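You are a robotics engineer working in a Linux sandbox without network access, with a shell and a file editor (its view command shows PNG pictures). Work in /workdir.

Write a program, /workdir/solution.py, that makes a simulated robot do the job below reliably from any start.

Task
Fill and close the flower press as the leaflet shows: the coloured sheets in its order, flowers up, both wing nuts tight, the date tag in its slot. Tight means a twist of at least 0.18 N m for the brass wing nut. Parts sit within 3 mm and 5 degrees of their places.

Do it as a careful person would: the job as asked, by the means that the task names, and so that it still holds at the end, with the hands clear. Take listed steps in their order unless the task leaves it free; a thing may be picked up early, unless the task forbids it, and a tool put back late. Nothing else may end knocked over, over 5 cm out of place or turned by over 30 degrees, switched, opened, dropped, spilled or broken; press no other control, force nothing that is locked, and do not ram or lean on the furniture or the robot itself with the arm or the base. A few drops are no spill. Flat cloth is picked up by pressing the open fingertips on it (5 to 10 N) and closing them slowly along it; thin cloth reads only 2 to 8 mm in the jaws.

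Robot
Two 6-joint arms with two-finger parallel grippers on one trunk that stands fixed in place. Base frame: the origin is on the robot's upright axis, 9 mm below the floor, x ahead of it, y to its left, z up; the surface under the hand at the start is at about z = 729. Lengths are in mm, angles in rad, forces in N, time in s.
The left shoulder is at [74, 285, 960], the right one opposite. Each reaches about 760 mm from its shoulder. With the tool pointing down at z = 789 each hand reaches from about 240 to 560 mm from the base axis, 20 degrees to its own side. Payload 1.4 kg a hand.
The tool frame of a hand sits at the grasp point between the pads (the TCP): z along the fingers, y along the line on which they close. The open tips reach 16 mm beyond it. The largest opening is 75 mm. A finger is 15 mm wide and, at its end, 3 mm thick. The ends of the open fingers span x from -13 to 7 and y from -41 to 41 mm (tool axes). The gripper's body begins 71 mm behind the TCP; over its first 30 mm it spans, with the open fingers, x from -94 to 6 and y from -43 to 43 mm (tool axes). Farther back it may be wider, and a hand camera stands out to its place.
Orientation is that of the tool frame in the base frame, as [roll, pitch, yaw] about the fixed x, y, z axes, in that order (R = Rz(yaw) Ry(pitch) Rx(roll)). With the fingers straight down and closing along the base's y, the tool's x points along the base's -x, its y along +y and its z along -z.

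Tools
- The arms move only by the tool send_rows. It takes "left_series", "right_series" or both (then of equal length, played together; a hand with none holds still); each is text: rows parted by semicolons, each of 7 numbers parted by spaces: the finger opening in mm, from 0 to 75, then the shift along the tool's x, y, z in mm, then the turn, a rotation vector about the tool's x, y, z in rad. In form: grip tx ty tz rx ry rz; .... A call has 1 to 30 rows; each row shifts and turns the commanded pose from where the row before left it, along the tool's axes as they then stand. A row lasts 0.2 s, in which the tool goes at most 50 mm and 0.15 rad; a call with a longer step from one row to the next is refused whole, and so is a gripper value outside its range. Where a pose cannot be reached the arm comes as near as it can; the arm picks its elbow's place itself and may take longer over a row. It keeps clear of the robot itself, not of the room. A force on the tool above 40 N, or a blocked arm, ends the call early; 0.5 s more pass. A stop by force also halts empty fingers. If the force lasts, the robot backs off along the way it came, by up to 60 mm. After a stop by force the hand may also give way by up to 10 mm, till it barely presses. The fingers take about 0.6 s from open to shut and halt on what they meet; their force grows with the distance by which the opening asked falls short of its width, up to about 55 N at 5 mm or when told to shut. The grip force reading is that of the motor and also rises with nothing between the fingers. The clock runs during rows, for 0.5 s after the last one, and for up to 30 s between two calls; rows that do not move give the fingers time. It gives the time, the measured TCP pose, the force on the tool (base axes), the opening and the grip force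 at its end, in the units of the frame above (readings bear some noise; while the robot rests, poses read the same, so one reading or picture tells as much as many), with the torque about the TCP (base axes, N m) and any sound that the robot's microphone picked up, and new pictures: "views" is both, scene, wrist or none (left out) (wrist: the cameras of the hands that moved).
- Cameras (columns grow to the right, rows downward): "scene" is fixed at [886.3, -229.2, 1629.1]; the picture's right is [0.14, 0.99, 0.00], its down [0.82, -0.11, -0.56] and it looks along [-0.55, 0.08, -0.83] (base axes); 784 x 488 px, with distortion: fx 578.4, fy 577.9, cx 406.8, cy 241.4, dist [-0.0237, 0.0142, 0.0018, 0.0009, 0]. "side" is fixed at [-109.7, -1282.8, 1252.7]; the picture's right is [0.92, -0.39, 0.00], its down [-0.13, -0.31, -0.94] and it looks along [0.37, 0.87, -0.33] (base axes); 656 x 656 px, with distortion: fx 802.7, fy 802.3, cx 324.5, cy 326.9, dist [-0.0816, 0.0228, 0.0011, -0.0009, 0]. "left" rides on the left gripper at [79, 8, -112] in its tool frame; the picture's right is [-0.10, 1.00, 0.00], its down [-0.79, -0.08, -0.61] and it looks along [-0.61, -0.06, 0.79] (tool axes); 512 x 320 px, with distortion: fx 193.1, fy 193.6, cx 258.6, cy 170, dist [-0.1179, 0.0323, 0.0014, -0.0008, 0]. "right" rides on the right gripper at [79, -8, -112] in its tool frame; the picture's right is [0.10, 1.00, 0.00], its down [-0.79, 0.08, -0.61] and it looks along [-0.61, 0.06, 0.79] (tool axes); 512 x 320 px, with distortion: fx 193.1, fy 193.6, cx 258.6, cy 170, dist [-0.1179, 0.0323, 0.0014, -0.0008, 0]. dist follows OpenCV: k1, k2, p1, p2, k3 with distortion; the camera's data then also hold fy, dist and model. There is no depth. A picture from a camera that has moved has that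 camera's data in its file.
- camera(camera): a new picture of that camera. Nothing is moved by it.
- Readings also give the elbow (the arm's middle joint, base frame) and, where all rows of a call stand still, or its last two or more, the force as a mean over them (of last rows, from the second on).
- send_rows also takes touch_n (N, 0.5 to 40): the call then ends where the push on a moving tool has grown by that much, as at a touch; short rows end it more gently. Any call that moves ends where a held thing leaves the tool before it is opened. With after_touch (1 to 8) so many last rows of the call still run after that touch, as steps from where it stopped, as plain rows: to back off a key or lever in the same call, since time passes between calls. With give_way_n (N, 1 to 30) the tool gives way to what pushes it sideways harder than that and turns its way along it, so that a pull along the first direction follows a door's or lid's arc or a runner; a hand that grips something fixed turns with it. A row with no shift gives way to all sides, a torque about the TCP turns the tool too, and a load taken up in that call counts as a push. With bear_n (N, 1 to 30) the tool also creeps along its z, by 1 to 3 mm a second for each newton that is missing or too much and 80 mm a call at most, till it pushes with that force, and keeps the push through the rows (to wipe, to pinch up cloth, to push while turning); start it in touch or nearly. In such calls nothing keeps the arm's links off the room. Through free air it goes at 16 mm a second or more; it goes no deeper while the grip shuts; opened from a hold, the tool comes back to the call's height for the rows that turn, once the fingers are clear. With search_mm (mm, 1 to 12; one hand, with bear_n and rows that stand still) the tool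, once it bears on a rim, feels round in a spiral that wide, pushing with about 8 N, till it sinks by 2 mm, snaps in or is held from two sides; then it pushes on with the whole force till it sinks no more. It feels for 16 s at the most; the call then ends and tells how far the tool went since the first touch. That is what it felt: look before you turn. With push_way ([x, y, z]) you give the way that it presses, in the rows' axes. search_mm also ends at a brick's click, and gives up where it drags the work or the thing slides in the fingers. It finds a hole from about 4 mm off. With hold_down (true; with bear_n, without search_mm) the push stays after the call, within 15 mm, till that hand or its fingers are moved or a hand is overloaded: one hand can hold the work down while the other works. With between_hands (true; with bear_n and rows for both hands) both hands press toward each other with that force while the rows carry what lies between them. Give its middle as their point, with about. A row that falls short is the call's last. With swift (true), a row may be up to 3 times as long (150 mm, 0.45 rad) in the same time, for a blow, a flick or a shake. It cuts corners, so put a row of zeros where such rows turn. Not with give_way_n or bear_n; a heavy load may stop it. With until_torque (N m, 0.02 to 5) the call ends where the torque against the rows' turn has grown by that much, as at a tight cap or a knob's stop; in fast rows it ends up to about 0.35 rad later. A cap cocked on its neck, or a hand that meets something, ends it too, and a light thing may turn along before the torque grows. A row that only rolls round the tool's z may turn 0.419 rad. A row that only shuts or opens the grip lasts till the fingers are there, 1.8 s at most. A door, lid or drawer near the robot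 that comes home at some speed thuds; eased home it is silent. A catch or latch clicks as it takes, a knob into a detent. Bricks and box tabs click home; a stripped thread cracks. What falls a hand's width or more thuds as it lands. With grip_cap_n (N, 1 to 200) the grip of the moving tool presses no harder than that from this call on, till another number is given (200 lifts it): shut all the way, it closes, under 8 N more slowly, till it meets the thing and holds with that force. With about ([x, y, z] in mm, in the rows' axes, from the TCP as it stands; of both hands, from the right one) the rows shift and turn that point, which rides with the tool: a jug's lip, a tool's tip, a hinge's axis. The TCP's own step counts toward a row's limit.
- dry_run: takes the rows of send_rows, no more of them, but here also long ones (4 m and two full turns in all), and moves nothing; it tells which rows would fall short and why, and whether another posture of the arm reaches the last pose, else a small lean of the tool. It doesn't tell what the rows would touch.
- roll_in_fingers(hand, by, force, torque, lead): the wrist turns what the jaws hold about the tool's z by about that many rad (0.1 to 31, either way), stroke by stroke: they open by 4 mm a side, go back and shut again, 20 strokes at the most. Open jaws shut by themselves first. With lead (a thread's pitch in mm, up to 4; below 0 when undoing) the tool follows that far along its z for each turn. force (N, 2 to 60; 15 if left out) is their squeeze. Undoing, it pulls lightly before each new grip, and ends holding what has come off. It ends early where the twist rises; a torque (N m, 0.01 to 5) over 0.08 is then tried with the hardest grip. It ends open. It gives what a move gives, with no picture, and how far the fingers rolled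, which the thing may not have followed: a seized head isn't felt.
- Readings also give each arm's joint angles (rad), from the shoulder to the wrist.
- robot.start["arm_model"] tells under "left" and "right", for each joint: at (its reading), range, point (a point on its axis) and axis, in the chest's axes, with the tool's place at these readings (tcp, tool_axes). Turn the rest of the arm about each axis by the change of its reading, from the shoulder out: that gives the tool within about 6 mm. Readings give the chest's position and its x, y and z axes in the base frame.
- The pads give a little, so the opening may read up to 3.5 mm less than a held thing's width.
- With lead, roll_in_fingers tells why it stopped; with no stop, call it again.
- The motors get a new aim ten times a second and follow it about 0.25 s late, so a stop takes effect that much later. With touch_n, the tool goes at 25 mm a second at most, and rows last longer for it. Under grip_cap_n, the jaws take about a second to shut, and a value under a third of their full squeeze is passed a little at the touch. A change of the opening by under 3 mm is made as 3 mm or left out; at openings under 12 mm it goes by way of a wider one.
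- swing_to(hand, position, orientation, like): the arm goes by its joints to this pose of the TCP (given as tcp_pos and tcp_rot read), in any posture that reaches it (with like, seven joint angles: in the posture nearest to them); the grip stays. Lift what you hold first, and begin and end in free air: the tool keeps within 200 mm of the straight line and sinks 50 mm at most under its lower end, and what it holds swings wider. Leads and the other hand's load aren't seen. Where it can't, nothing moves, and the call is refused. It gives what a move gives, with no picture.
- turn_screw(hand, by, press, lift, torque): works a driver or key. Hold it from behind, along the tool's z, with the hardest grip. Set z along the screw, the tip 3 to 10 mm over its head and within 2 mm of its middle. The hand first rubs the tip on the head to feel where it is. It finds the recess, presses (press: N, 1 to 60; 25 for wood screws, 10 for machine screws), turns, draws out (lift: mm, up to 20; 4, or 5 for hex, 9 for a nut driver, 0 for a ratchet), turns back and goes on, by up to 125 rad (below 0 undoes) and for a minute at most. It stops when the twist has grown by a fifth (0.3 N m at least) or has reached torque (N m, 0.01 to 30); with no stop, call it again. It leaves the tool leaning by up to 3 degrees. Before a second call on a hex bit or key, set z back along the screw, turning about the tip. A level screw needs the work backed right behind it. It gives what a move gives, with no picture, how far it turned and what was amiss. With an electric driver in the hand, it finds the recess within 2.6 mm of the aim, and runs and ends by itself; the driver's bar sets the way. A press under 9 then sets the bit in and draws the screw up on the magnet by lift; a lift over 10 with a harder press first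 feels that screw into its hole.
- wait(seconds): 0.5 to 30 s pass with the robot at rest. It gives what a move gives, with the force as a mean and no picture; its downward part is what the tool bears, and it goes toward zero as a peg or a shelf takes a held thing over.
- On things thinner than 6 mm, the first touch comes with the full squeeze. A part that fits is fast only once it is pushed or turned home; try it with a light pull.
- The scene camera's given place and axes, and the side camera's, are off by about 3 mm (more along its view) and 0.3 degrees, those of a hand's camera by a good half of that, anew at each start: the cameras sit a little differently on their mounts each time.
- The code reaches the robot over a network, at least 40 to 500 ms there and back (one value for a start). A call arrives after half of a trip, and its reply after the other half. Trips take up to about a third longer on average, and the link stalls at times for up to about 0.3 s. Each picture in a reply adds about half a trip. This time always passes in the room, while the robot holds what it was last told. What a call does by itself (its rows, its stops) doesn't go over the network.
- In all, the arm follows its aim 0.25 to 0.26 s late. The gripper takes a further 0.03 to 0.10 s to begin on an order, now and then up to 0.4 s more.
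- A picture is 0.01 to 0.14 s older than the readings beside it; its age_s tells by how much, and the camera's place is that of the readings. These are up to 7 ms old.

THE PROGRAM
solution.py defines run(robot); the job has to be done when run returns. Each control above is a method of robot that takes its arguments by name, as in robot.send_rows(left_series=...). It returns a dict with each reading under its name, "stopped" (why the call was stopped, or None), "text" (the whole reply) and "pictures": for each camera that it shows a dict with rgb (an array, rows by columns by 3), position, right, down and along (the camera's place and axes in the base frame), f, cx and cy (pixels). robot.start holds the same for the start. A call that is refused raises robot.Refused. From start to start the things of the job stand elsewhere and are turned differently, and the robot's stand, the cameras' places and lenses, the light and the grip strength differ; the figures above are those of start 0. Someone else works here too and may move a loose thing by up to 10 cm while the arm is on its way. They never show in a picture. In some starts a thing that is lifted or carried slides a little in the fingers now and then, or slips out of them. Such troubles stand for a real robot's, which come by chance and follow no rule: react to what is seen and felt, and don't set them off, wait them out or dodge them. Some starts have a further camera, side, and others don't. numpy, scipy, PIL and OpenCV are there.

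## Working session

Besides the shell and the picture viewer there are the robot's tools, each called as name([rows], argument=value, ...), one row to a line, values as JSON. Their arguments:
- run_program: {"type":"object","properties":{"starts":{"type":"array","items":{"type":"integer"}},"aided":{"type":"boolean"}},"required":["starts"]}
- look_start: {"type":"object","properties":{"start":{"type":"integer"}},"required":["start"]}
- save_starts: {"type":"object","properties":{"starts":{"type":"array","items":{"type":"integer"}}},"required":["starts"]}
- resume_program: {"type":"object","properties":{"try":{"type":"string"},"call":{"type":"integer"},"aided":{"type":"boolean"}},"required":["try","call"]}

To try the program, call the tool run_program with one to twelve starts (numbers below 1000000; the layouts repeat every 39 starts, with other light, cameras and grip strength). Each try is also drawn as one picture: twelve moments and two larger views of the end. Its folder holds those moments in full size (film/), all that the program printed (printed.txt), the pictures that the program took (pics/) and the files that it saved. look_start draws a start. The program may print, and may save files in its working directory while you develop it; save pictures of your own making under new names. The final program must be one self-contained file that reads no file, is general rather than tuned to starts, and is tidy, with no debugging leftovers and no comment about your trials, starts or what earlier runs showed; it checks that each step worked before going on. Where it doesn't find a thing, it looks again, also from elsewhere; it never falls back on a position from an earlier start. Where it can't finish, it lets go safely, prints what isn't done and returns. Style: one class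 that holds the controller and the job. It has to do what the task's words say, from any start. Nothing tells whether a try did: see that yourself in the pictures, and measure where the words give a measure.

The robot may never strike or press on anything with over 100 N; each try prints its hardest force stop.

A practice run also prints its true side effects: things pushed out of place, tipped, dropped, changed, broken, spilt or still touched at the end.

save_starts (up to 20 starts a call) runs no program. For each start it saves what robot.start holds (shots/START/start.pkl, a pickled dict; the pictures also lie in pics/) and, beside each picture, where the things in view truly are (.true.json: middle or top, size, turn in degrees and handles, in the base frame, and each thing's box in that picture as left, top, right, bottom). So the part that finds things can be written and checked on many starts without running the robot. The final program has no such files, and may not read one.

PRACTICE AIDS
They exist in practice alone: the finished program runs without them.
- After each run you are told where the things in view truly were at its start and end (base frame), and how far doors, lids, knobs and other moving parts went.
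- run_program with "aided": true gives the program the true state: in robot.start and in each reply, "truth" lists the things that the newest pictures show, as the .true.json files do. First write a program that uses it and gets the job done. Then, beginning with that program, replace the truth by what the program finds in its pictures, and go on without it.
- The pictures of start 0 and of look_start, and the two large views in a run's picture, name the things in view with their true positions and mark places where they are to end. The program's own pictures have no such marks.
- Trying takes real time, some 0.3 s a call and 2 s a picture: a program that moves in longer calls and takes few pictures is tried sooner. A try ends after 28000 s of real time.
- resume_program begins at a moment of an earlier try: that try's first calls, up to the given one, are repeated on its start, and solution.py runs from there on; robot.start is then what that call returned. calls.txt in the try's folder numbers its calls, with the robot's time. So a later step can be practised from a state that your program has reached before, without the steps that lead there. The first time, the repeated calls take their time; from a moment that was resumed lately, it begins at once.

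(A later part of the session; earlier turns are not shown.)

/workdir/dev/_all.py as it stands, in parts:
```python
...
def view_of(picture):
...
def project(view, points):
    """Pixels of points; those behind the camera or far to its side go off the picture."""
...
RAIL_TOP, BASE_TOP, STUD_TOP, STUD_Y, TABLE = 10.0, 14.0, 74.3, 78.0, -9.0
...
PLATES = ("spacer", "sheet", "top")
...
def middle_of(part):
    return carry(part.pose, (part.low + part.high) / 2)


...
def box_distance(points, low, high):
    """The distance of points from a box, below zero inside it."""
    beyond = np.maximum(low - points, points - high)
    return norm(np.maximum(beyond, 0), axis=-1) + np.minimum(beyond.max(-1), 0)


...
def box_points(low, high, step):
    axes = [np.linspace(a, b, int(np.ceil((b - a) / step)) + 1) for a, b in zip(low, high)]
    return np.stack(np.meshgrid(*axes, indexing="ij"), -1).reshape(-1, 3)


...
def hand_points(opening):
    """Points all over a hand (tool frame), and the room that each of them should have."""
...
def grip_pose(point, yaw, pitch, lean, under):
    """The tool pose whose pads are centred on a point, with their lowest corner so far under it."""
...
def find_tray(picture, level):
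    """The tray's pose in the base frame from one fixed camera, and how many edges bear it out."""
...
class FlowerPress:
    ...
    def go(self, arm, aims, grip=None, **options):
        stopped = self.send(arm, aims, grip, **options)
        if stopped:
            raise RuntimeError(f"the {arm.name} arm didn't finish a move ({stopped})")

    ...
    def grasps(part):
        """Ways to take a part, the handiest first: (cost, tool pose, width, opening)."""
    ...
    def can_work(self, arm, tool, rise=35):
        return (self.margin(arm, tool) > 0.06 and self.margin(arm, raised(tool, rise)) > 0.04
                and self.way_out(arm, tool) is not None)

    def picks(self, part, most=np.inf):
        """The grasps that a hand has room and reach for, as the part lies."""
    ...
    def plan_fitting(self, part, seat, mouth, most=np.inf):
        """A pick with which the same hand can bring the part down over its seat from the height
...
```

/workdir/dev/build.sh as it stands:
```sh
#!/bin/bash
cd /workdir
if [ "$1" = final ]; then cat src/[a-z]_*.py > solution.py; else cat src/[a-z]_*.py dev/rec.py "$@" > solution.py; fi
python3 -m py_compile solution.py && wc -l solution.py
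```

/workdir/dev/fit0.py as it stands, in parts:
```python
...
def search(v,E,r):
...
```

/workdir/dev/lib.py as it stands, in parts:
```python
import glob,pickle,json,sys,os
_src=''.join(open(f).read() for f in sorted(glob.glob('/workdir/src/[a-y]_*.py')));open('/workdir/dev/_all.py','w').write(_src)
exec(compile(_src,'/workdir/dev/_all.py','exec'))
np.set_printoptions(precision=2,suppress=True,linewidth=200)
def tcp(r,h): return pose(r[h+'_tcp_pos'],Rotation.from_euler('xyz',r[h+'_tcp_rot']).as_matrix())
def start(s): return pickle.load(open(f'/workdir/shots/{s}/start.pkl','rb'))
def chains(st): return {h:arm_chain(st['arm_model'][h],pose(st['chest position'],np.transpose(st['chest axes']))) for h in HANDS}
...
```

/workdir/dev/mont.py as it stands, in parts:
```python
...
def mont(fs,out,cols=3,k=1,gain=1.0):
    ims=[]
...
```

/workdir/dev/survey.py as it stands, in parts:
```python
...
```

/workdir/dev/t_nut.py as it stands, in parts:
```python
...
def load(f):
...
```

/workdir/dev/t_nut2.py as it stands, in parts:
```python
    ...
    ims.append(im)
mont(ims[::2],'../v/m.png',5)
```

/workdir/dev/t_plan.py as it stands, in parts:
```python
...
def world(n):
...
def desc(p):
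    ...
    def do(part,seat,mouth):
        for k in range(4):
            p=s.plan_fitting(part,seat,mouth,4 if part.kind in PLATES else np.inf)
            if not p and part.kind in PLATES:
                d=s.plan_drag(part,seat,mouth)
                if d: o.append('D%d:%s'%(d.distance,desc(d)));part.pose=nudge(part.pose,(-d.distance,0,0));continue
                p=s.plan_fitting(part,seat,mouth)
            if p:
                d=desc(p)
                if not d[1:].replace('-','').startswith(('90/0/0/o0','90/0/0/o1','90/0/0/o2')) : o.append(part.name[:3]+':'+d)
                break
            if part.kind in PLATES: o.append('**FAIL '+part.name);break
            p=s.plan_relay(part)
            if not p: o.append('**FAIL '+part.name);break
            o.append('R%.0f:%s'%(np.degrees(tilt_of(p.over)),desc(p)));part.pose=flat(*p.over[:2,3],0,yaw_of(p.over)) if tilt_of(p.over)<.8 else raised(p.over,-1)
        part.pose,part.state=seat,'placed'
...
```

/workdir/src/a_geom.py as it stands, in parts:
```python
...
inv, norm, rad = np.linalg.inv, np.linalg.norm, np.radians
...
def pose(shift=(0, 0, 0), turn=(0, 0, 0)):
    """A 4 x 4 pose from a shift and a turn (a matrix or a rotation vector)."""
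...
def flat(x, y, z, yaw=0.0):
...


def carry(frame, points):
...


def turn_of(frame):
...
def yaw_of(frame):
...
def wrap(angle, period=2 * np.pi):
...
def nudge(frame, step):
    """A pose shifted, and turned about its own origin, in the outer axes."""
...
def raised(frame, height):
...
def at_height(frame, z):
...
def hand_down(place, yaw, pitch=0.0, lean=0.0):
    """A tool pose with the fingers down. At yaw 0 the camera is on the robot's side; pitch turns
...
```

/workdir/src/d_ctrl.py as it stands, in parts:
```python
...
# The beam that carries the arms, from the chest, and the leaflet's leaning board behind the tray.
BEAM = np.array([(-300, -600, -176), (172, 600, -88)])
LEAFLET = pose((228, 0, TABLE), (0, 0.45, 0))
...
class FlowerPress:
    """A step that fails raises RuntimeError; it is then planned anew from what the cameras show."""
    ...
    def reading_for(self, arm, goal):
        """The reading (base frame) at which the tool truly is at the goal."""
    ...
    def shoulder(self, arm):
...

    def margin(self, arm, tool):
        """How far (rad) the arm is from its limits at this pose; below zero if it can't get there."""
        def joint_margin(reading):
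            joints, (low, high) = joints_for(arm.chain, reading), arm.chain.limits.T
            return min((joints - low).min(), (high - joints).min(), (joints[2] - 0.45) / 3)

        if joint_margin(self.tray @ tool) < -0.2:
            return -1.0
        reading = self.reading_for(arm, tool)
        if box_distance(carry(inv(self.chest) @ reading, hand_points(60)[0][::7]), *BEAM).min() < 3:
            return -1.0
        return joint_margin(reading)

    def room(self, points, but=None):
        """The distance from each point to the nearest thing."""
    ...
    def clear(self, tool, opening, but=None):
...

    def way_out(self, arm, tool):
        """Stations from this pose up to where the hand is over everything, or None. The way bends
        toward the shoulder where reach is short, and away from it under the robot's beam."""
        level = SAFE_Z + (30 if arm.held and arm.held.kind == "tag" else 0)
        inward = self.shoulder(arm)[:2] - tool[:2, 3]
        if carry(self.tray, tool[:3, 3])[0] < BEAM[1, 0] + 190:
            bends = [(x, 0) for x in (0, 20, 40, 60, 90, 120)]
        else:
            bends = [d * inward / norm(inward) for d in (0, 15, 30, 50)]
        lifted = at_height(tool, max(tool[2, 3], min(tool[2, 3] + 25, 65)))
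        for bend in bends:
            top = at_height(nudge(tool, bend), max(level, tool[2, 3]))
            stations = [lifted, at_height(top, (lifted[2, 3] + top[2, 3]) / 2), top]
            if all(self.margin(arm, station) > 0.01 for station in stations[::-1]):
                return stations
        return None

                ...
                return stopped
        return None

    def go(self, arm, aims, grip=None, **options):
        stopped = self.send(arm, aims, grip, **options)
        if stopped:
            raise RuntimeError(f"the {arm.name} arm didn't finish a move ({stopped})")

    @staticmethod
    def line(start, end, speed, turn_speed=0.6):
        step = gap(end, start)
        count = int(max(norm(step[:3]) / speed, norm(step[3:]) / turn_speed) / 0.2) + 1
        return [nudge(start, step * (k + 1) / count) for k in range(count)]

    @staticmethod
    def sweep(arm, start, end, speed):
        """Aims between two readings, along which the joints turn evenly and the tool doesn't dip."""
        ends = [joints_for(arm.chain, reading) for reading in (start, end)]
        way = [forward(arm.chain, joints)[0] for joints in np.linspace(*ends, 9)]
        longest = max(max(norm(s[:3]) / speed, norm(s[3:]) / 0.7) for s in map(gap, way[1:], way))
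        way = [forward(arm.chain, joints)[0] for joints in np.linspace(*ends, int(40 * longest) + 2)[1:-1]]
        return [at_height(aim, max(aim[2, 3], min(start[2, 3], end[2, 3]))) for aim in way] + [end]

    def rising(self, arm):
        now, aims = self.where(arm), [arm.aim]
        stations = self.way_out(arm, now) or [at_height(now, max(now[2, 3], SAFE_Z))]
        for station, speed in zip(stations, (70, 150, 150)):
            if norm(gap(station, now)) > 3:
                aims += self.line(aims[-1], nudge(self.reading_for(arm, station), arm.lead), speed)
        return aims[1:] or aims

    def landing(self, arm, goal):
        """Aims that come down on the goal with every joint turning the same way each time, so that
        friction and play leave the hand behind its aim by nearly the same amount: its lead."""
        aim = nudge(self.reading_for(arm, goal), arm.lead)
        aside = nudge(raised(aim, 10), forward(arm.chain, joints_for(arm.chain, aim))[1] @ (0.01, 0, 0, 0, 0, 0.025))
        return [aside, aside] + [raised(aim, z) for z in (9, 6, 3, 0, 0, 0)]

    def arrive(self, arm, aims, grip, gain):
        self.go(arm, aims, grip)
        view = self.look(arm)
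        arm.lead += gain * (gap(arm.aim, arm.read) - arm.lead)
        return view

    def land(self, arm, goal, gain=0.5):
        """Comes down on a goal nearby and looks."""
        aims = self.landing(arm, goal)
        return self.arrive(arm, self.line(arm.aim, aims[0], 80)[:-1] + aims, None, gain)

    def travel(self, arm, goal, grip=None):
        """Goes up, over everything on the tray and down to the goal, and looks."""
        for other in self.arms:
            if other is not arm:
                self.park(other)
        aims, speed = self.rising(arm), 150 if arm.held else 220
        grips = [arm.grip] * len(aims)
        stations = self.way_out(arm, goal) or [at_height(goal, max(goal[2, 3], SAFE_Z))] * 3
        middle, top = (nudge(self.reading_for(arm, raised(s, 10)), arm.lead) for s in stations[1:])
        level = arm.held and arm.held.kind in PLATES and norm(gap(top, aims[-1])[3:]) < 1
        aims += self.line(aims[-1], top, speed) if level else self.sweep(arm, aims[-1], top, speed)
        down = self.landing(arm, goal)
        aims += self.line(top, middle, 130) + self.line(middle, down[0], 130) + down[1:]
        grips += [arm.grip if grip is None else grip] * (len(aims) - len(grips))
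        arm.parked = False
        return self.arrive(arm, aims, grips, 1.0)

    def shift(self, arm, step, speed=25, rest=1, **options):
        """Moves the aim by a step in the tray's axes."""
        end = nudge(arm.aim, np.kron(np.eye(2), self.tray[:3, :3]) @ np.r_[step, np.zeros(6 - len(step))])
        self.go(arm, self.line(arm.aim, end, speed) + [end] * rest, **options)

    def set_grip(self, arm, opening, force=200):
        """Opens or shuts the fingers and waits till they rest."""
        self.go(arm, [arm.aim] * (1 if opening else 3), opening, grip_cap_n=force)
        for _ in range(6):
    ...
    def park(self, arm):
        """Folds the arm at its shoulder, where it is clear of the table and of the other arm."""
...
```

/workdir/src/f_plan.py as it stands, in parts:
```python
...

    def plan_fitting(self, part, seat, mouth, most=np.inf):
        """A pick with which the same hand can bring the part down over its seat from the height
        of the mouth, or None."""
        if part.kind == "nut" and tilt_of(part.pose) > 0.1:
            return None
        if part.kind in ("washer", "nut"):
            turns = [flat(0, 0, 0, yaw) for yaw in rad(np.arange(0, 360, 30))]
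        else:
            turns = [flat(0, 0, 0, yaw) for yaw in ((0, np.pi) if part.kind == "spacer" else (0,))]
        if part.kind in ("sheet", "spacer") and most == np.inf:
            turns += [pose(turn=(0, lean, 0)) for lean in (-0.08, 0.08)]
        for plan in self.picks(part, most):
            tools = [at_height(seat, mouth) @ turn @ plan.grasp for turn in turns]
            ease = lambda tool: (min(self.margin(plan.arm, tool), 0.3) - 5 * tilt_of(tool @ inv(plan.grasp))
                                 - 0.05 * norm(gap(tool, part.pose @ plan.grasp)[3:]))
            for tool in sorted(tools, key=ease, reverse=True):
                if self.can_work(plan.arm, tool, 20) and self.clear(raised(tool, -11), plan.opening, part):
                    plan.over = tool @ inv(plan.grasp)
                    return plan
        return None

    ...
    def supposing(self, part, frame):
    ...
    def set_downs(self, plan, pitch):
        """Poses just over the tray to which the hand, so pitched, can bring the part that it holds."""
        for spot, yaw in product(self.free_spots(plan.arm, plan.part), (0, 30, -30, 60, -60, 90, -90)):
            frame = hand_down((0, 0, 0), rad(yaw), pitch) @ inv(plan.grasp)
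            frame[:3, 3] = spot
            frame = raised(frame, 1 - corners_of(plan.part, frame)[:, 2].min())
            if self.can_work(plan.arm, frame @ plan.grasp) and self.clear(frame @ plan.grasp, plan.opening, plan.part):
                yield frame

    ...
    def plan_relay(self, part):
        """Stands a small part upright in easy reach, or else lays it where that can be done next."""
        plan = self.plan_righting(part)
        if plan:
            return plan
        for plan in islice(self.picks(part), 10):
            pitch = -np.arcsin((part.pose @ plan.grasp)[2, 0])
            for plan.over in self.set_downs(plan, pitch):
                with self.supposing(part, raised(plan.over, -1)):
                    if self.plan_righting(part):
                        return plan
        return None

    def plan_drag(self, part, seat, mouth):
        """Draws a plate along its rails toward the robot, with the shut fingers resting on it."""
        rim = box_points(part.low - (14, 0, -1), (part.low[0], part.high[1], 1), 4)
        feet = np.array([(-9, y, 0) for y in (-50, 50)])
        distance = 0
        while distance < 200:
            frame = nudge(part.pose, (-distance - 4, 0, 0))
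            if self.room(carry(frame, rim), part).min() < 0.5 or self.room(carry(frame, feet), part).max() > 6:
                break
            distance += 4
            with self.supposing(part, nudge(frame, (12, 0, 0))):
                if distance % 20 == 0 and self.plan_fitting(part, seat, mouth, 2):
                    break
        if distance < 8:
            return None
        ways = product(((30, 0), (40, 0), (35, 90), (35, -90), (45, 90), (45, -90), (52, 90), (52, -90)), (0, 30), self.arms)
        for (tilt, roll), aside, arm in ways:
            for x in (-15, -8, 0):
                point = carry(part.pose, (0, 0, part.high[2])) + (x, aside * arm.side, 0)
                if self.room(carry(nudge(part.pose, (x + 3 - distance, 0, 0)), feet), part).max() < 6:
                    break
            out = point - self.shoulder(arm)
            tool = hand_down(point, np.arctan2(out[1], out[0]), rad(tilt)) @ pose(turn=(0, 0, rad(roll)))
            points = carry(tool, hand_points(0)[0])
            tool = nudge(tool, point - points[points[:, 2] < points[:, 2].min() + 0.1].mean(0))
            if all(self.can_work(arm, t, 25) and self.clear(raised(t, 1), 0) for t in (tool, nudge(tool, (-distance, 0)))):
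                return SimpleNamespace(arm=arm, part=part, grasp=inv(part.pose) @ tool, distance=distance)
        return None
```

```bash
cd /workdir/dev; cat > t1.py <<'E'
from t_plan import *
def why(s,p):
    G=s.grasps(p);R=[]
    for c,t,w,o in G:
        pts,wa=hand_points(round(o));r=s.room(carry(t,pts),p)-wa
        R.append((w,max(s.margin(a,t) for a in s.arms),any(s.can_work(a,t) for a in s.arms),r.min(),s.clear(t,o,p)))
    R=np.array(R);print(p.name,middle_of(p),p.pose[:3,1],p.pose[:3,2])
    for w in set(R[:,0]):
        r=R[R[:,0]==w];print('  w',w,'n',len(r),'margin ok',(r[:,1]>.06).sum(),'work',r[:,2].sum(),'clear',r[:,4].sum(),'both',(r[:,2]*r[:,4]).sum(),'best room',r[:,3].max().round(1))
for n in (8,33,12,30):
    s=world(n)
    for p in s.parts:
        if (p.kind=='nut' or p.name=='yellow sheet') and not next(s.picks(p),None): print(n,end=' ');why(s,p)
s=world(4);p=s.parts[9];s.parts[8].state='lost'
for x in (75,85,95,105):
    p.pose[0,3]=x;q=s.plan_fitting(p,flat(0,0,43),STUD_TOP);print(x,q and desc(q))
p.pose[0,3]=167;arm=s.arms[0]
for tilt,roll in((40,0),(46,0),(35,90),(35,-90),(45,90),(45,-90),(52,90),(52,-90),(40,110),(40,-110)):
    point=carry(p.pose,(-15,30,12));out=point-s.shoulder(arm);tool = hand_down(point, np.arctan2(out[1], out[0]), rad(tilt)) @ pose(turn=(0, 0, rad(roll)))
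    P,w=hand_points(0);points = carry(tool,P);tool = nudge(tool, point - points[points[:, 2] < points[:, 2].min() + 0.1].mean(0));r=s.room(carry(raised(tool,1),P))-w
    print(tilt,roll,round(s.margin(arm,tool),2),s.can_work(arm,tool,25),r.min().round(1),P[r.argmin()],s.clear(nudge(tool,(-90,0,1)),0))
E
python3 t1.py
```

```text
8 nut [-193.73  -71.3    -4.09] [-0.67 -0.74  0.  ] [-0.65  0.58 -0.48]
  w 9.0 n 192 margin ok 10 work 10.0 clear 0.0 both 0.0 best room 0.2
  w 30.3 n 320 margin ok 61 work 61.0 clear 0.0 both 0.0 best room -0.8
33 nut [222.9  206.72  -4.09] [ 0.09 -1.    0.  ] [-0.87 -0.08 -0.48]
  w 9.0 n 192 margin ok 102 work 102.0 clear 0.0 both 0.0 best room -3.5
  w 30.3 n 320 margin ok 44 work 44.0 clear 0.0 both 0.0 best room 0.6
30 yellow sheet [-123.  -245.    11.2] [0. 1. 0.] [0. 0. 1.]
  w 52.0 n 1200 margin ok 0 work 0.0 clear 926.0 both 0.0 best room 10.2
30 nut [-159.58 -127.83    7.5 ] [-0.88  0.48  0.  ] [0. 0. 1.]
  w 11.5 n 160 margin ok 1 work 0.0 clear 87.0 both 0.0 best room 2.7
  w 30.3 n 320 margin ok 0 work 0.0 clear 205.0 both 0.0 best room 8.2
75 l-90/44/9/o-1
85 l-90/34/9/o68
95 None
105 None
40 0 -0.07 False -7.4 [ 102.    -11.   -115.33] True
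46 0 0.09 True -8.0 [  80.67  -11.   -132.33] True
35 90 0.06 False 0.7 [-4.2 -1.9 16. ] True
35 -90 0.06 False 0.7 [-4.2  1.9 16. ] False
45 90 0.2 True 0.7 [-4.2 -1.9 16. ] True
45 -90 0.2 True 0.7 [-4.2  1.9 16. ] False
52 90 0.26 True 0.7 [-4.2 -1.9 16. ] True
52 -90 0.26 True 0.7 [-4.2  1.9 16. ] False
40 110 0.19 True 0.7 [-4.2 -1.9 16. ] False
40 -110 0.19 True 0.7 [-4.2  1.9 16. ] False
```

```bash
cd /workdir && cat > dev/exp9.py <<'E'
import re
def experiment(robot):
    s=FlowerPress(robot);arm=s.arms[1];rng=np.random.default_rng(0);D=[]
    s.tray,n=find_tray(robot.start['pictures']['scene'],730)
    for a in s.arms: s.park(a)
    robot.camera(camera='scene')
    s.go(arm,s.sweep(arm,arm.aim,hand_down((380,-200,880),0),200))
    for k in range(110):
        yaw,pitch,lean=rng.uniform(-80,130),rng.uniform(-36,30),rng.uniform(-20,20);z=rng.uniform(725,800);y=rng.uniform(-250,-80);o=rng.choice([30,70])
        rows=[];aim=arm.aim
        for x in (400,100):
            g=hand_down((x,y,z),*rad([yaw,pitch,lean]));st=inv(aim)@g;aim=g;rows.append(" ".join(f"{v:.4f}" for v in (o,*st[:3,3],*turn_of(st))))
        D.append((g,o,robot.dry_run(right_series='; '.join(rows))['text']))
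    pickle.dump(D,open('d.pkl','wb'))
E
dev/build.sh dev/exp9.py
```

```text
1001 solution.py
```

run_program(starts=[23], aided=true)

```text
start 23: the program ran to its end; ended at 49 s after 114 calls; force stops 0; side effects: none; picture: runs/013_start23/film.png
truly, at the start (base frame, mm): corrugated spacer middle [323.0, 101.0, 735.0], turned -96.0 degrees; daisy blotter sheet middle [448.0, -406.0, 734.0], turned -96.0 degrees; corrugated spacer middle [412.0, 91.0, 735.0], turned -96.0 degrees; violet blotter sheet middle [269.0, -386.0, 734.0], turned -96.0 degrees; corrugated spacer middle [501.0, 81.0, 735.0], turned -96.0 degrees; poppy blotter sheet middle [537.0, -416.0, 734.0], turned -96.0 degrees; corrugated spacer middle [591.0, 71.0, 735.0], turned -96.0 degrees; fern blotter sheet middle [358.0, -396.0, 734.0], turned -96.0 degrees; corrugated spacer middle [503.0, -166.0, 735.0], turned -96.0 degrees; flower press top middle [584.0, -175.0, 739.0], turned -96.0 degrees; brass washer middle [312.0, -89.0, 734.0], turned -96.0 degrees; brass washer middle [300.0, -199.0, 734.0], turned -96.0 degrees; date tag middle [306.0, -144.0, 748.0], turned -96.0 degrees; brass wing nut middle [311.0, -243.0, 731.0], turned -133.0 degrees; brass wing nut middle [276.0, -91.0, 731.0], turned -91.0 degrees; badge press ram middle [415.0, 392.0, 847.0], slid to -0.0 (shut 0.0, open 52.0)
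truly, at the end (base frame, mm): corrugated spacer middle [323.0, 101.0, 735.0], turned -96.0 degrees; daisy blotter sheet middle [448.0, -406.0, 734.0], turned -96.0 degrees; corrugated spacer middle [412.0, 91.0, 735.0], turned -96.0 degrees; violet blotter sheet middle [269.0, -386.0, 734.0], turned -96.0 degrees; corrugated spacer middle [501.0, 81.0, 735.0], turned -96.0 degrees; poppy blotter sheet middle [537.0, -416.0, 734.0], turned -96.0 degrees; corrugated spacer middle [591.0, 71.0, 735.0], turned -96.0 degrees; fern blotter sheet middle [358.0, -396.0, 734.0], turned -96.0 degrees; corrugated spacer middle [503.0, -166.0, 735.0], turned -96.0 degrees; flower press top middle [584.0, -175.0, 739.0], turned -96.0 degrees; brass washer middle [312.0, -89.0, 734.0], turned -96.0 degrees; brass washer middle [300.0, -199.0, 734.0], turned -96.0 degrees; date tag middle [306.0, -144.0, 748.0], turned -96.0 degrees; brass wing nut middle [311.0, -243.0, 731.0], turned -133.0 degrees; brass wing nut middle [276.0, -91.0, 731.0], turned -91.0 degrees; flower press base middle [418.0, -156.0, 760.0], turned -96.0 degrees
truly, parts that move: badge press ram slides from 0 (shut) to 52 (open) mm: -0 at the start, -0 to -0 on the way, -0 at the end; badge press lever turns from 0 (shut) to 70 (open) degrees: -0 at the start, -0 to -0 on the way, -0 at the end
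calls 114 real 32 s, of it robot 32 s
```

```bash
cd /workdir/dev; cat > t1.py <<'E'
from t_plan import *
import re
from mont import mont
from scipy.optimize import least_squares
D=[]
for g,o,t in pickle.load(open(glob.glob('../runs/013*/d.pkl')[0],'rb')):
    m=re.search(r"short: row 2 \(row 2: the arm would meet the robot's body; short by ([\d.]+)",t)
    if m: D.append((nudge(g,(float(m[1]),0,0)),o))
print(len(D))
def res(b,op=None):
    R=[]
    for g,o in D:
        P=hand_points(int(op or o))[0];d=box_distance(carry(g,P),np.array([-200,-900,b[1]]),np.array([b[0],900,b[2]]));R.append(np.r_[d.min(),P[d.argmin()],o])
    return np.array(R)
for op in(None,75):
    f=least_squares(lambda b:res(b,op)[:,0],[168,790,868],loss='soft_l1',diff_step=1e-3);print(f.x,f.cost,np.percentile(f.fun,[0,10,50,90,100]))
R=res(f.x,75);print(' '.join(str(r.round().astype(int).tolist()).replace(' ','') for r in R[R[:,0].argsort()][::2,:4]))
ims=[]
for s,cam in ((0,'side'),(33,'scene')):
    v=view_of(start(s)['pictures'][cam]);im=np.clip(v.rgb[...,::-1]*2,0,255).astype(np.uint8).copy()
    for z in f.x[1:]: cv2.polylines(im,[project(v,np.linspace((f.x[0],-450,z),(f.x[0],450,z),12)).astype(np.int32)],False,(0,255,255))
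    ims.append(im[-488:,:400])
mont(ims+glob.glob('../runs/013*/pics/*[1-9]_scene.png'),'../v/m.png',3,.7)
E
python3 t1.py
```

```text
107
[233.86 847.06 847.26] 10.335943741639515 [-0.1  -0.09 -0.07  0.17  4.78]
[165.5  797.05 844.25] 325.99917704034993 [-17.34  -9.82  -0.22   4.5   21.73]
[-17,-80,38,-141] [-14,-80,38,-180] [-13,102,22,-132] [-13,102,22,-121] [-11,102,22,-115] [-10,102,22,-104] [-10,102,-22,-138] [-7,102,-22,-132] [-7,102,-22,-132] [-4,97,-22,-138] [-4,102,22,-104] [-2,7,-60,-50] [-2,102,22,-104] [-2,7,60,-65] [-1,-94,60,-65] [-1,7,-54,-35] [-1,102,22,-104] [-1,7,-60,-50] [-1,7,-56,-40] [-1,102,-16,-104] [-1,7,60,-65] [-1,7,-50,-25] [0,7,-42,0] [0,7,-60,-50] [0,7,60,-65] [0,7,52,-30] [0,7,60,-50] [0,7,-60,-60] [0,7,-47,-20] [0,7,60,-55] [0,7,-40,10] [0,7,60,-50] [1,-94,60,-60] [1,7,-58,-45] [1,7,60,-50] [1,7,60,-65] [1,7,-54,-35] [1,-94,60,-65] [1,102,22,-104] [2,-92,60,-55] [2,7,60,-50] [2,7,60,-55] [2,-92,60,-55] [2,7,60,-55] [2,7,60,-50] [3,7,-60,-65] [4,7,60,-65] [4,-56,54,-35] [5,70,22,-104] [5,-48,52,-30] [6,-63,56,-40] [8,7,-60,-65] [11,86,-22,-104] [22,8,46,-77]
```

View /workdir/v/m.png

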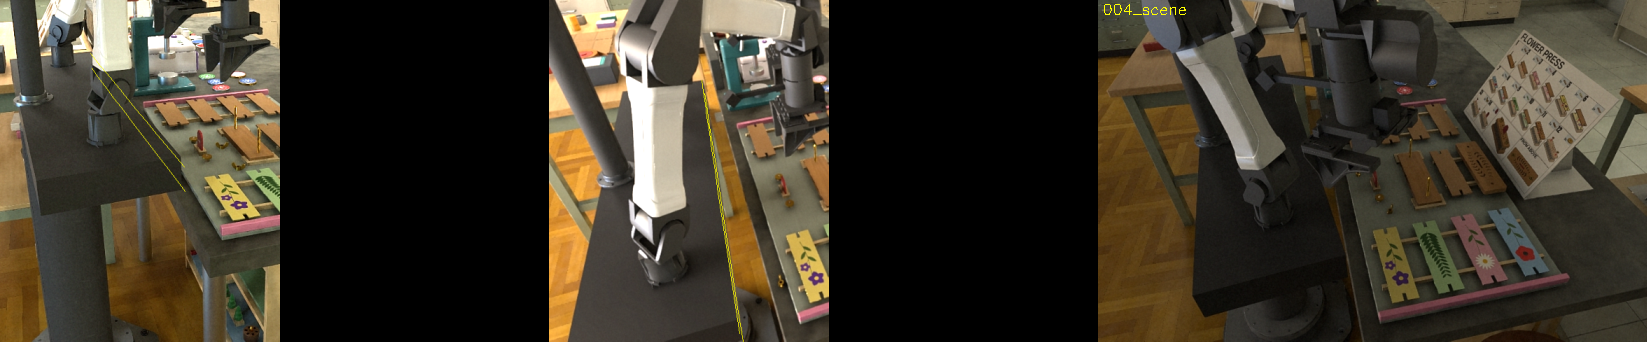

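```bash
cd /workdir && python3 - <<'E'
def sub(p,*pairs):
    t=open(p).read()
    for a,b in pairs:
        assert a in t,a
        t=t.replace(a,b)
    open(p,'w').write(t)
open('dev/ed.py','w').write('''def sub(p,*pairs):
    p='/workdir/'+p;t=open(p).read()
    for a,b in pairs:
        assert t.count(a)>=1,a
        t=t.replace(a,b)
    open(p,'w').write(t)
def cut(p,a,b,new):
    p='/workdir/'+p;t=open(p).read();i=t.index(a);j=t.index(b,i) if b else len(t);open(p,'w').write(t[:i]+new+t[j:])
''')
import sys;sys.path.insert(0,'dev')
from ed import *
sub('src/d_ctrl.py',('(-300, -600, -176), (172, 600, -88)','(-300, -600, -165), (165, 600, -107)'),
('def margin(self, arm, tool):','def margin(self, arm, tool, opening=75):'),
('''        if box_distance(carry(inv(self.chest) @ reading, hand_points(60)[0][::7]), *BEAM).min() < 3:
            return -1.0
''','''        for frame, wanted in ((reading, 4), (self.tray @ tool, 0)):
            if frame[0, 3] < BEAM[1, 0] + 220:
                points = carry(inv(self.chest) @ frame, hand_points(round(opening))[0])
                if box_distance(points, *BEAM).min() < wanted:
                    return -1.0
'''),
('def way_out(self, arm, tool):','def way_out(self, arm, tool, opening):'),
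('''        lifted = at_height(tool, max(tool[2, 3], min(tool[2, 3] + 25, 65)))
        for bend in bends:
            top = at_height(nudge(tool, bend), max(level, tool[2, 3]))
            stations = [lifted, at_height(top, (lifted[2, 3] + top[2, 3]) / 2), top]
            if all(self.margin(arm, station) > 0.01 for station in stations[::-1]):
''','''        lifted = at_height(tool, max(tool[2, 3], min(tool[2, 3] + 20, 65)))
        for bend in bends:
            top = at_height(nudge(tool, bend), max(level, tool[2, 3]))
            stations = [nudge(lifted, np.multiply(bend, 0.1)), at_height(top, max(lifted[2, 3], 65)), top]
            between = at_height(top, (stations[1][2, 3] + top[2, 3]) / 2)
            if all(self.margin(arm, station, opening) > 0.01 for station in (top, between, stations[1])):
'''),
('self.way_out(arm, now)','self.way_out(arm, now, arm.opening)'),
('''        grips = [arm.grip] * len(aims)
        stations = self.way_out(arm, goal)''','''        grips, opening = [arm.grip] * len(aims), arm.opening if grip is None else grip
        stations = self.way_out(arm, goal, opening)'''),
('self.reading_for(arm, raised(s, 10)), arm.lead) for s in','self.reading_for(arm, station), arm.lead) for station in'))
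cut('src/f_plan.py','    @staticmethod\n    def grasps','    def plan_fitting','''    @staticmethod
    def holds(part, rough):
        """Where a part can be held: (cost, point, closing line, width, depths of the fingertips)."""
        x_axis, y_axis = part.pose[:3, :2].T
        half = part.high[2] / 2
        if rough:
            body = np.vstack([piece * k + piece.mean(0) * (1 - k) for piece in part.pieces for k in (1, 0.5)])
            body, hub, holds = carry(part.pose, body), carry(part.pose, part.pieces[0].mean(0)), []
            for angle in rad(np.arange(0, 180, 20)):
                across, axis, _ = flat(0, 0, 0, angle)[:3, :3].T
                lane = (body[abs((body - hub) @ across) < 9] - hub) @ axis
                point = hub + axis * (lane.max() + lane.min()) / 2
                under = min(hub[2] - body[:, 2].min() - 1, 8)
                holds.append((8 * abs(axis @ y_axis * (across @ y_axis)), point, axis, np.ptp(lane), (under,)))
            return holds
        if part.kind in PLATES:
            holds = [(abs(y) / 30, (0, y, half), x_axis, 2 * part.high[0], (half + 5, half + 3, half - 0.5))
                     for y in (0, 30, -30, 69, -69)]
        elif part.kind == "washer":
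            holds = [(0, (0, 0, half), x_axis * np.cos(a) + y_axis * np.sin(a), 22, (4.5, 1.1))
                     for a in rad(np.arange(0, 180, 30))]
        elif part.kind == "nut":
            holds = [(0, (0, 0, 10.7), y_axis, 30.3, (7.5, 5, 3.5, 2.2)), (4, (0, 0, 4.5), x_axis, 11.5, (3,))]
        else:
            holds = [(0, (0, 0, 40), x_axis, 4, (10,)), (3, (0, 0, 32), y_axis, 34, (8, 1.5))]
        return [(cost, carry(part.pose, point), *rest) for cost, point, *rest in holds]

    def grasps(self, part, rough):
        """Ways to take a part, the handiest first: (cost, tool pose, width, opening)."""
        found = []
        for (cost, point, axis, width, unders), side in product(self.holds(part, rough), (1, -1)):
            yaw, slope = np.arctan2(-side * axis[0], side * axis[1]), -side * np.arcsin(axis[2])
            leans = [(0.8 * abs(lean), slope + rad(lean)) for lean in (0, 5, -5, 9, -9) if abs(slope) < 0.6]
            leans += [(0.5, 0.0)] if 0.1 < abs(slope) < 0.4 else []
            pitches = (0, 12, -12, 24, -24, 34, -34, 44)
            for pitch, (extra, lean), k, play in product(pitches, leans, range(len(unders)), (14, 8)):
                found.append((cost + extra + 1.5 * k + (pitch / 20) ** 2 + (14 - play) / 2,
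                              (point, yaw, rad(pitch), lean, unders[k]), width, min(width + play, 75)))
        for cost, grip, width, opening in sorted(found, key=lambda grasp: grasp[0]):
            yield cost, grip_pose(*grip), width, opening

    def can_work(self, arm, tool, opening):
        return (self.margin(arm, tool, opening) > 0.06 and self.margin(arm, raised(tool, 22), opening) > 0.04
                and self.way_out(arm, tool, opening) is not None)

    def picks(self, part, most=np.inf, rough=False):
        """The grasps up to a cost that a hand has room and reach for, as the part lies."""
        arms = sorted(self.arms, key=lambda arm: norm(self.shoulder(arm) - part.pose[:3, 3]))
        for cost, tool, width, opening in self.grasps(part, rough):
            if cost > most:
                return
            for arm in (arm for arm in arms if self.margin(arm, tool, opening) > 0.06):
                if not all(self.clear(tool, gape, part) for gape in (opening, width)):
                    break
                if self.can_work(arm, tool, opening):
                    yield SimpleNamespace(arm=arm, part=part, grasp=inv(part.pose) @ tool, width=width,
                                          opening=opening, rough=rough)

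''')
sub('src/f_plan.py',('min(self.margin(plan.arm, tool), 0.3)','min(self.margin(plan.arm, tool, plan.opening), 0.3)'),
('self.can_work(plan.arm, tool, 20) and','self.can_work(plan.arm, tool, plan.opening) and'),
('''            if self.can_work(plan.arm, frame @ plan.grasp) and self.clear(frame @ plan.grasp, plan.opening, plan.part):''',
'''            tool = frame @ plan.grasp
            if self.can_work(plan.arm, tool, plan.opening) and self.clear(tool, plan.opening, plan.part):'''),
('islice(self.picks(part), 10)','islice(self.picks(part, rough=True), 10)'))
cut('src/f_plan.py','    def plan_drag',None,'''    def drag_length(self, part, way, seat, mouth):
        """How far a plate is to slide along its rails to be easy to take, or else can slide."""
        ahead = box_points((0, part.low[1], 1), (12, part.high[1], 1), 4) * (way, 1, 1)
        length = 0
        while length < 220:
            frame = nudge(part.pose, (way * (length + 4), 0))
            level = flat(*frame[:3, 3], wrap(yaw_of(frame), np.pi))
            if self.room(carry(level, ahead + (way * part.high[0], 0, 0)), part).min() < 0.5 or not self.borne(part, frame, 8 * way):
                break
            length += 4
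            with self.supposing(part, nudge(frame, (-12 * way, 0))):
                if length % 20 == 0 and self.plan_fitting(part, seat, mouth, 2):
                    break
        return length

    def borne(self, part, frame, x):
        """Whether a plate at this pose has a support on both sides, so far ahead of its middle."""
        line = carry(nudge(frame, (x, 0)), box_points((0, part.low[1], 0), (0, part.high[1], 0), 4))
        return all(half.min() < 1 for half in np.array_split(self.room(line, part), 2))

    def plan_drag(self, part, seat, mouth):
        """A way to slide a plate into reach with the shut fingers resting on it, or None."""
        way = 1 if carry(self.tray, part.pose[:3, 3])[0] < BEAM[1, 0] + 120 else -1
        step = np.array([way * self.drag_length(part, way, seat, mouth), 0, 0])
        end = nudge(part.pose, step)
        x = next((x for x in (15 * way, 8 * way, 0) if self.borne(part, end, x + 10 * way)), -6 * way)
        slants = ((30, 0), (40, 0), (35, 90), (35, -90), (45, 90), (45, -90), (52, 90), (52, -90), (-24, 0), (-34, 0), (0, 90))
        for (tilt, roll), aside, arm in product(slants if norm(step) >= 8 else (), (0, 30), self.arms):
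            point = carry(part.pose, (0, 0, part.high[2])) + (x, aside * arm.side, 0)
            out = point + step / 2 - self.shoulder(arm)
            tool = hand_down(point, np.arctan2(out[1], out[0]), rad(tilt)) @ pose(turn=(0, 0, rad(roll)))
            points = carry(tool, hand_points(0)[0])
            tool = nudge(tool, point - points[points[:, 2] < points[:, 2].min() + 0.1].mean(0))
            if all(self.can_work(arm, t, 0) and self.clear(t, 0, part) for t in (tool, nudge(tool, step))):
                return SimpleNamespace(arm=arm, part=part, grasp=inv(part.pose) @ tool, opening=0, step=step)
        return None
''')
sub('dev/t_plan.py',("(d.distance,desc(d)));part.pose=nudge(part.pose,(-d.distance,0,0))","(d.step[0],desc(d)));part.pose=nudge(part.pose,d.step)"),
("if not d[1:].replace('-','').startswith(('90/0/0/o0','90/0/0/o1','90/0/0/o2')) :","u=[abs(float(x.strip('olr'))) for x in d.split('/')]\n                if u[1]>30 or u[2]>1:"),("mouth,4 if","mouth,3.9 if"))
E
cd dev; export OMP_NUM_THREADS=1 OPENBLAS_NUM_THREADS=1; (python3 t_plan.py $(seq 0 19) > /tmp/a.txt 2>&1 &  python3 t_plan.py $(seq 20 38) >/tmp/b.txt 2>&1; wait; cat /tmp/a.txt /tmp/b.txt | sed -E 's#:[lr]-?[0-9]+/30/-?0/o-?[0-9]##g')
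```

```text
0 4s D-100
1 15s D-80 D-16 D-80 D-92:l-119/0/35/o-0 **FAIL nut
2 19s spa:l-90/34/0/o-0 spa:l-90/34/0/o-0 D-100 D-16 D-220 spa:l-90/34/0/o-0 D-92:r113/0/-35/o1 **FAIL top
3 1s R0:r-46/-12/12
4 13s pin:r90/34/0/o0 spa:l-90/34/0/o-30 D-112 D-169 spa:l-90/44/5/o68 D-120 **FAIL top R0:l-90/0/21 nut:l-0/34/0 tag:l-90/34/0
5 11s D-140 D-60 D-220:l-17/40/0/o-0 D-80
6 1s top:l-90/34/0/o29
7 3s D-20 D-40
8 22s D-40 R119:l180/24/0 R39:r78/44/0
9 7s D-60 **FAIL nut
10 12s D-80 D-220 D-92:r112/0/-35/o1
11 1s 
12 1s 
13 14s D-20 D-112 D-168 D-220 D-92:r110/0/-35/o-29
14 2s nut:l-158/24/-5
15 1s 
16 4s D-100 D-20 D-929 nut:r-7/34/0
17 1s 
18 3s D-80 D-92:l-39/40/0/o-1
19 13s D-100 D-60 D-180 D-80
20 4s D-40 D-40 D-60 nut:l17/34/0
21 12s D-120 D-40 D-220:l-16/40/0/o-0 D-60
22 12s D-80 D-220 D-92:r114/0/-35/o1 R5:l-78/12/22
23 4s D-120 nut:r5/0/-5
24 1s 
25 18s D-120 D-80 D-200:l-20/40/0/o-1 D-929 R119:l-0/0/0 R39:r164/-34/0
26 12s D-24 D-112:r4/40/0/o0 D-16 D-80 **FAIL top nut:l-32/34/0
27 9s D-20 D-929 **FAIL nut
28 4s D-120
29 8s D-80 D-92:l-37/40/0/o-1 R96:r-0/0/0 R16:r20/44/0
30 3s D24:r-6/-24/0/o0 nut:l-95/12/-9
31 6s D-40 D-80 D-92:r31/40/0/o-29
32 3s D-60 D-928
33 4s D-60 **FAIL nut
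34 12s D-40 D-60 R119:l-0/-12/0 R39:l-8/44/0 nut:r-44/-12/5
35 8s spa:l-90/34/0/o-0 D-180
36 10s D-100 D-40 D-200:l-18/40/0/o-0 D-60 nut:l-25/44/-0
37 2s D-40 D-80 nut:r75/34/0
38 23s D-20 D-20 D-929 R119:l-0/-12/0 R39:l-87/44/0
```

```bash
cd /workdir && ls && ls src dev runs && wc -l src/*
```

```text
__pycache__
dev
pics
runs
shots
solution.py
src
start0
v
dev:
_all.py
ba.py
ba2.py
boot.py
build.sh
crop.py
ed.py
exp2.py
exp3.py
exp4.py
exp5.py
exp6.py
exp7.py
exp8.py
exp9.py
fing.py
fit0.py
geo0.py
hyst.py
lib.py
mont.py
notes.py
rec.py
survey.py
survey2.py
t1.py
t_leaf.py
t_nut.py
t_nut2.py
t_plan.py
t_tray.py
trays.pkl
v004.pkl

runs:
002_start1
004_start0
005_start12
006_start35
006_start7
007_start7
008_start8
008_start9
009_start9
010_start9
011_start9
012_start9
013_start23

src:
a_geom.py
b_vision.py
c_kit.py
d_ctrl.py
f_plan.py
z_run.py
  127 src/a_geom.py
  206 src/b_vision.py
  242 src/c_kit.py
  237 src/d_ctrl.py
  170 src/f_plan.py
    4 src/z_run.py
  986 total
```

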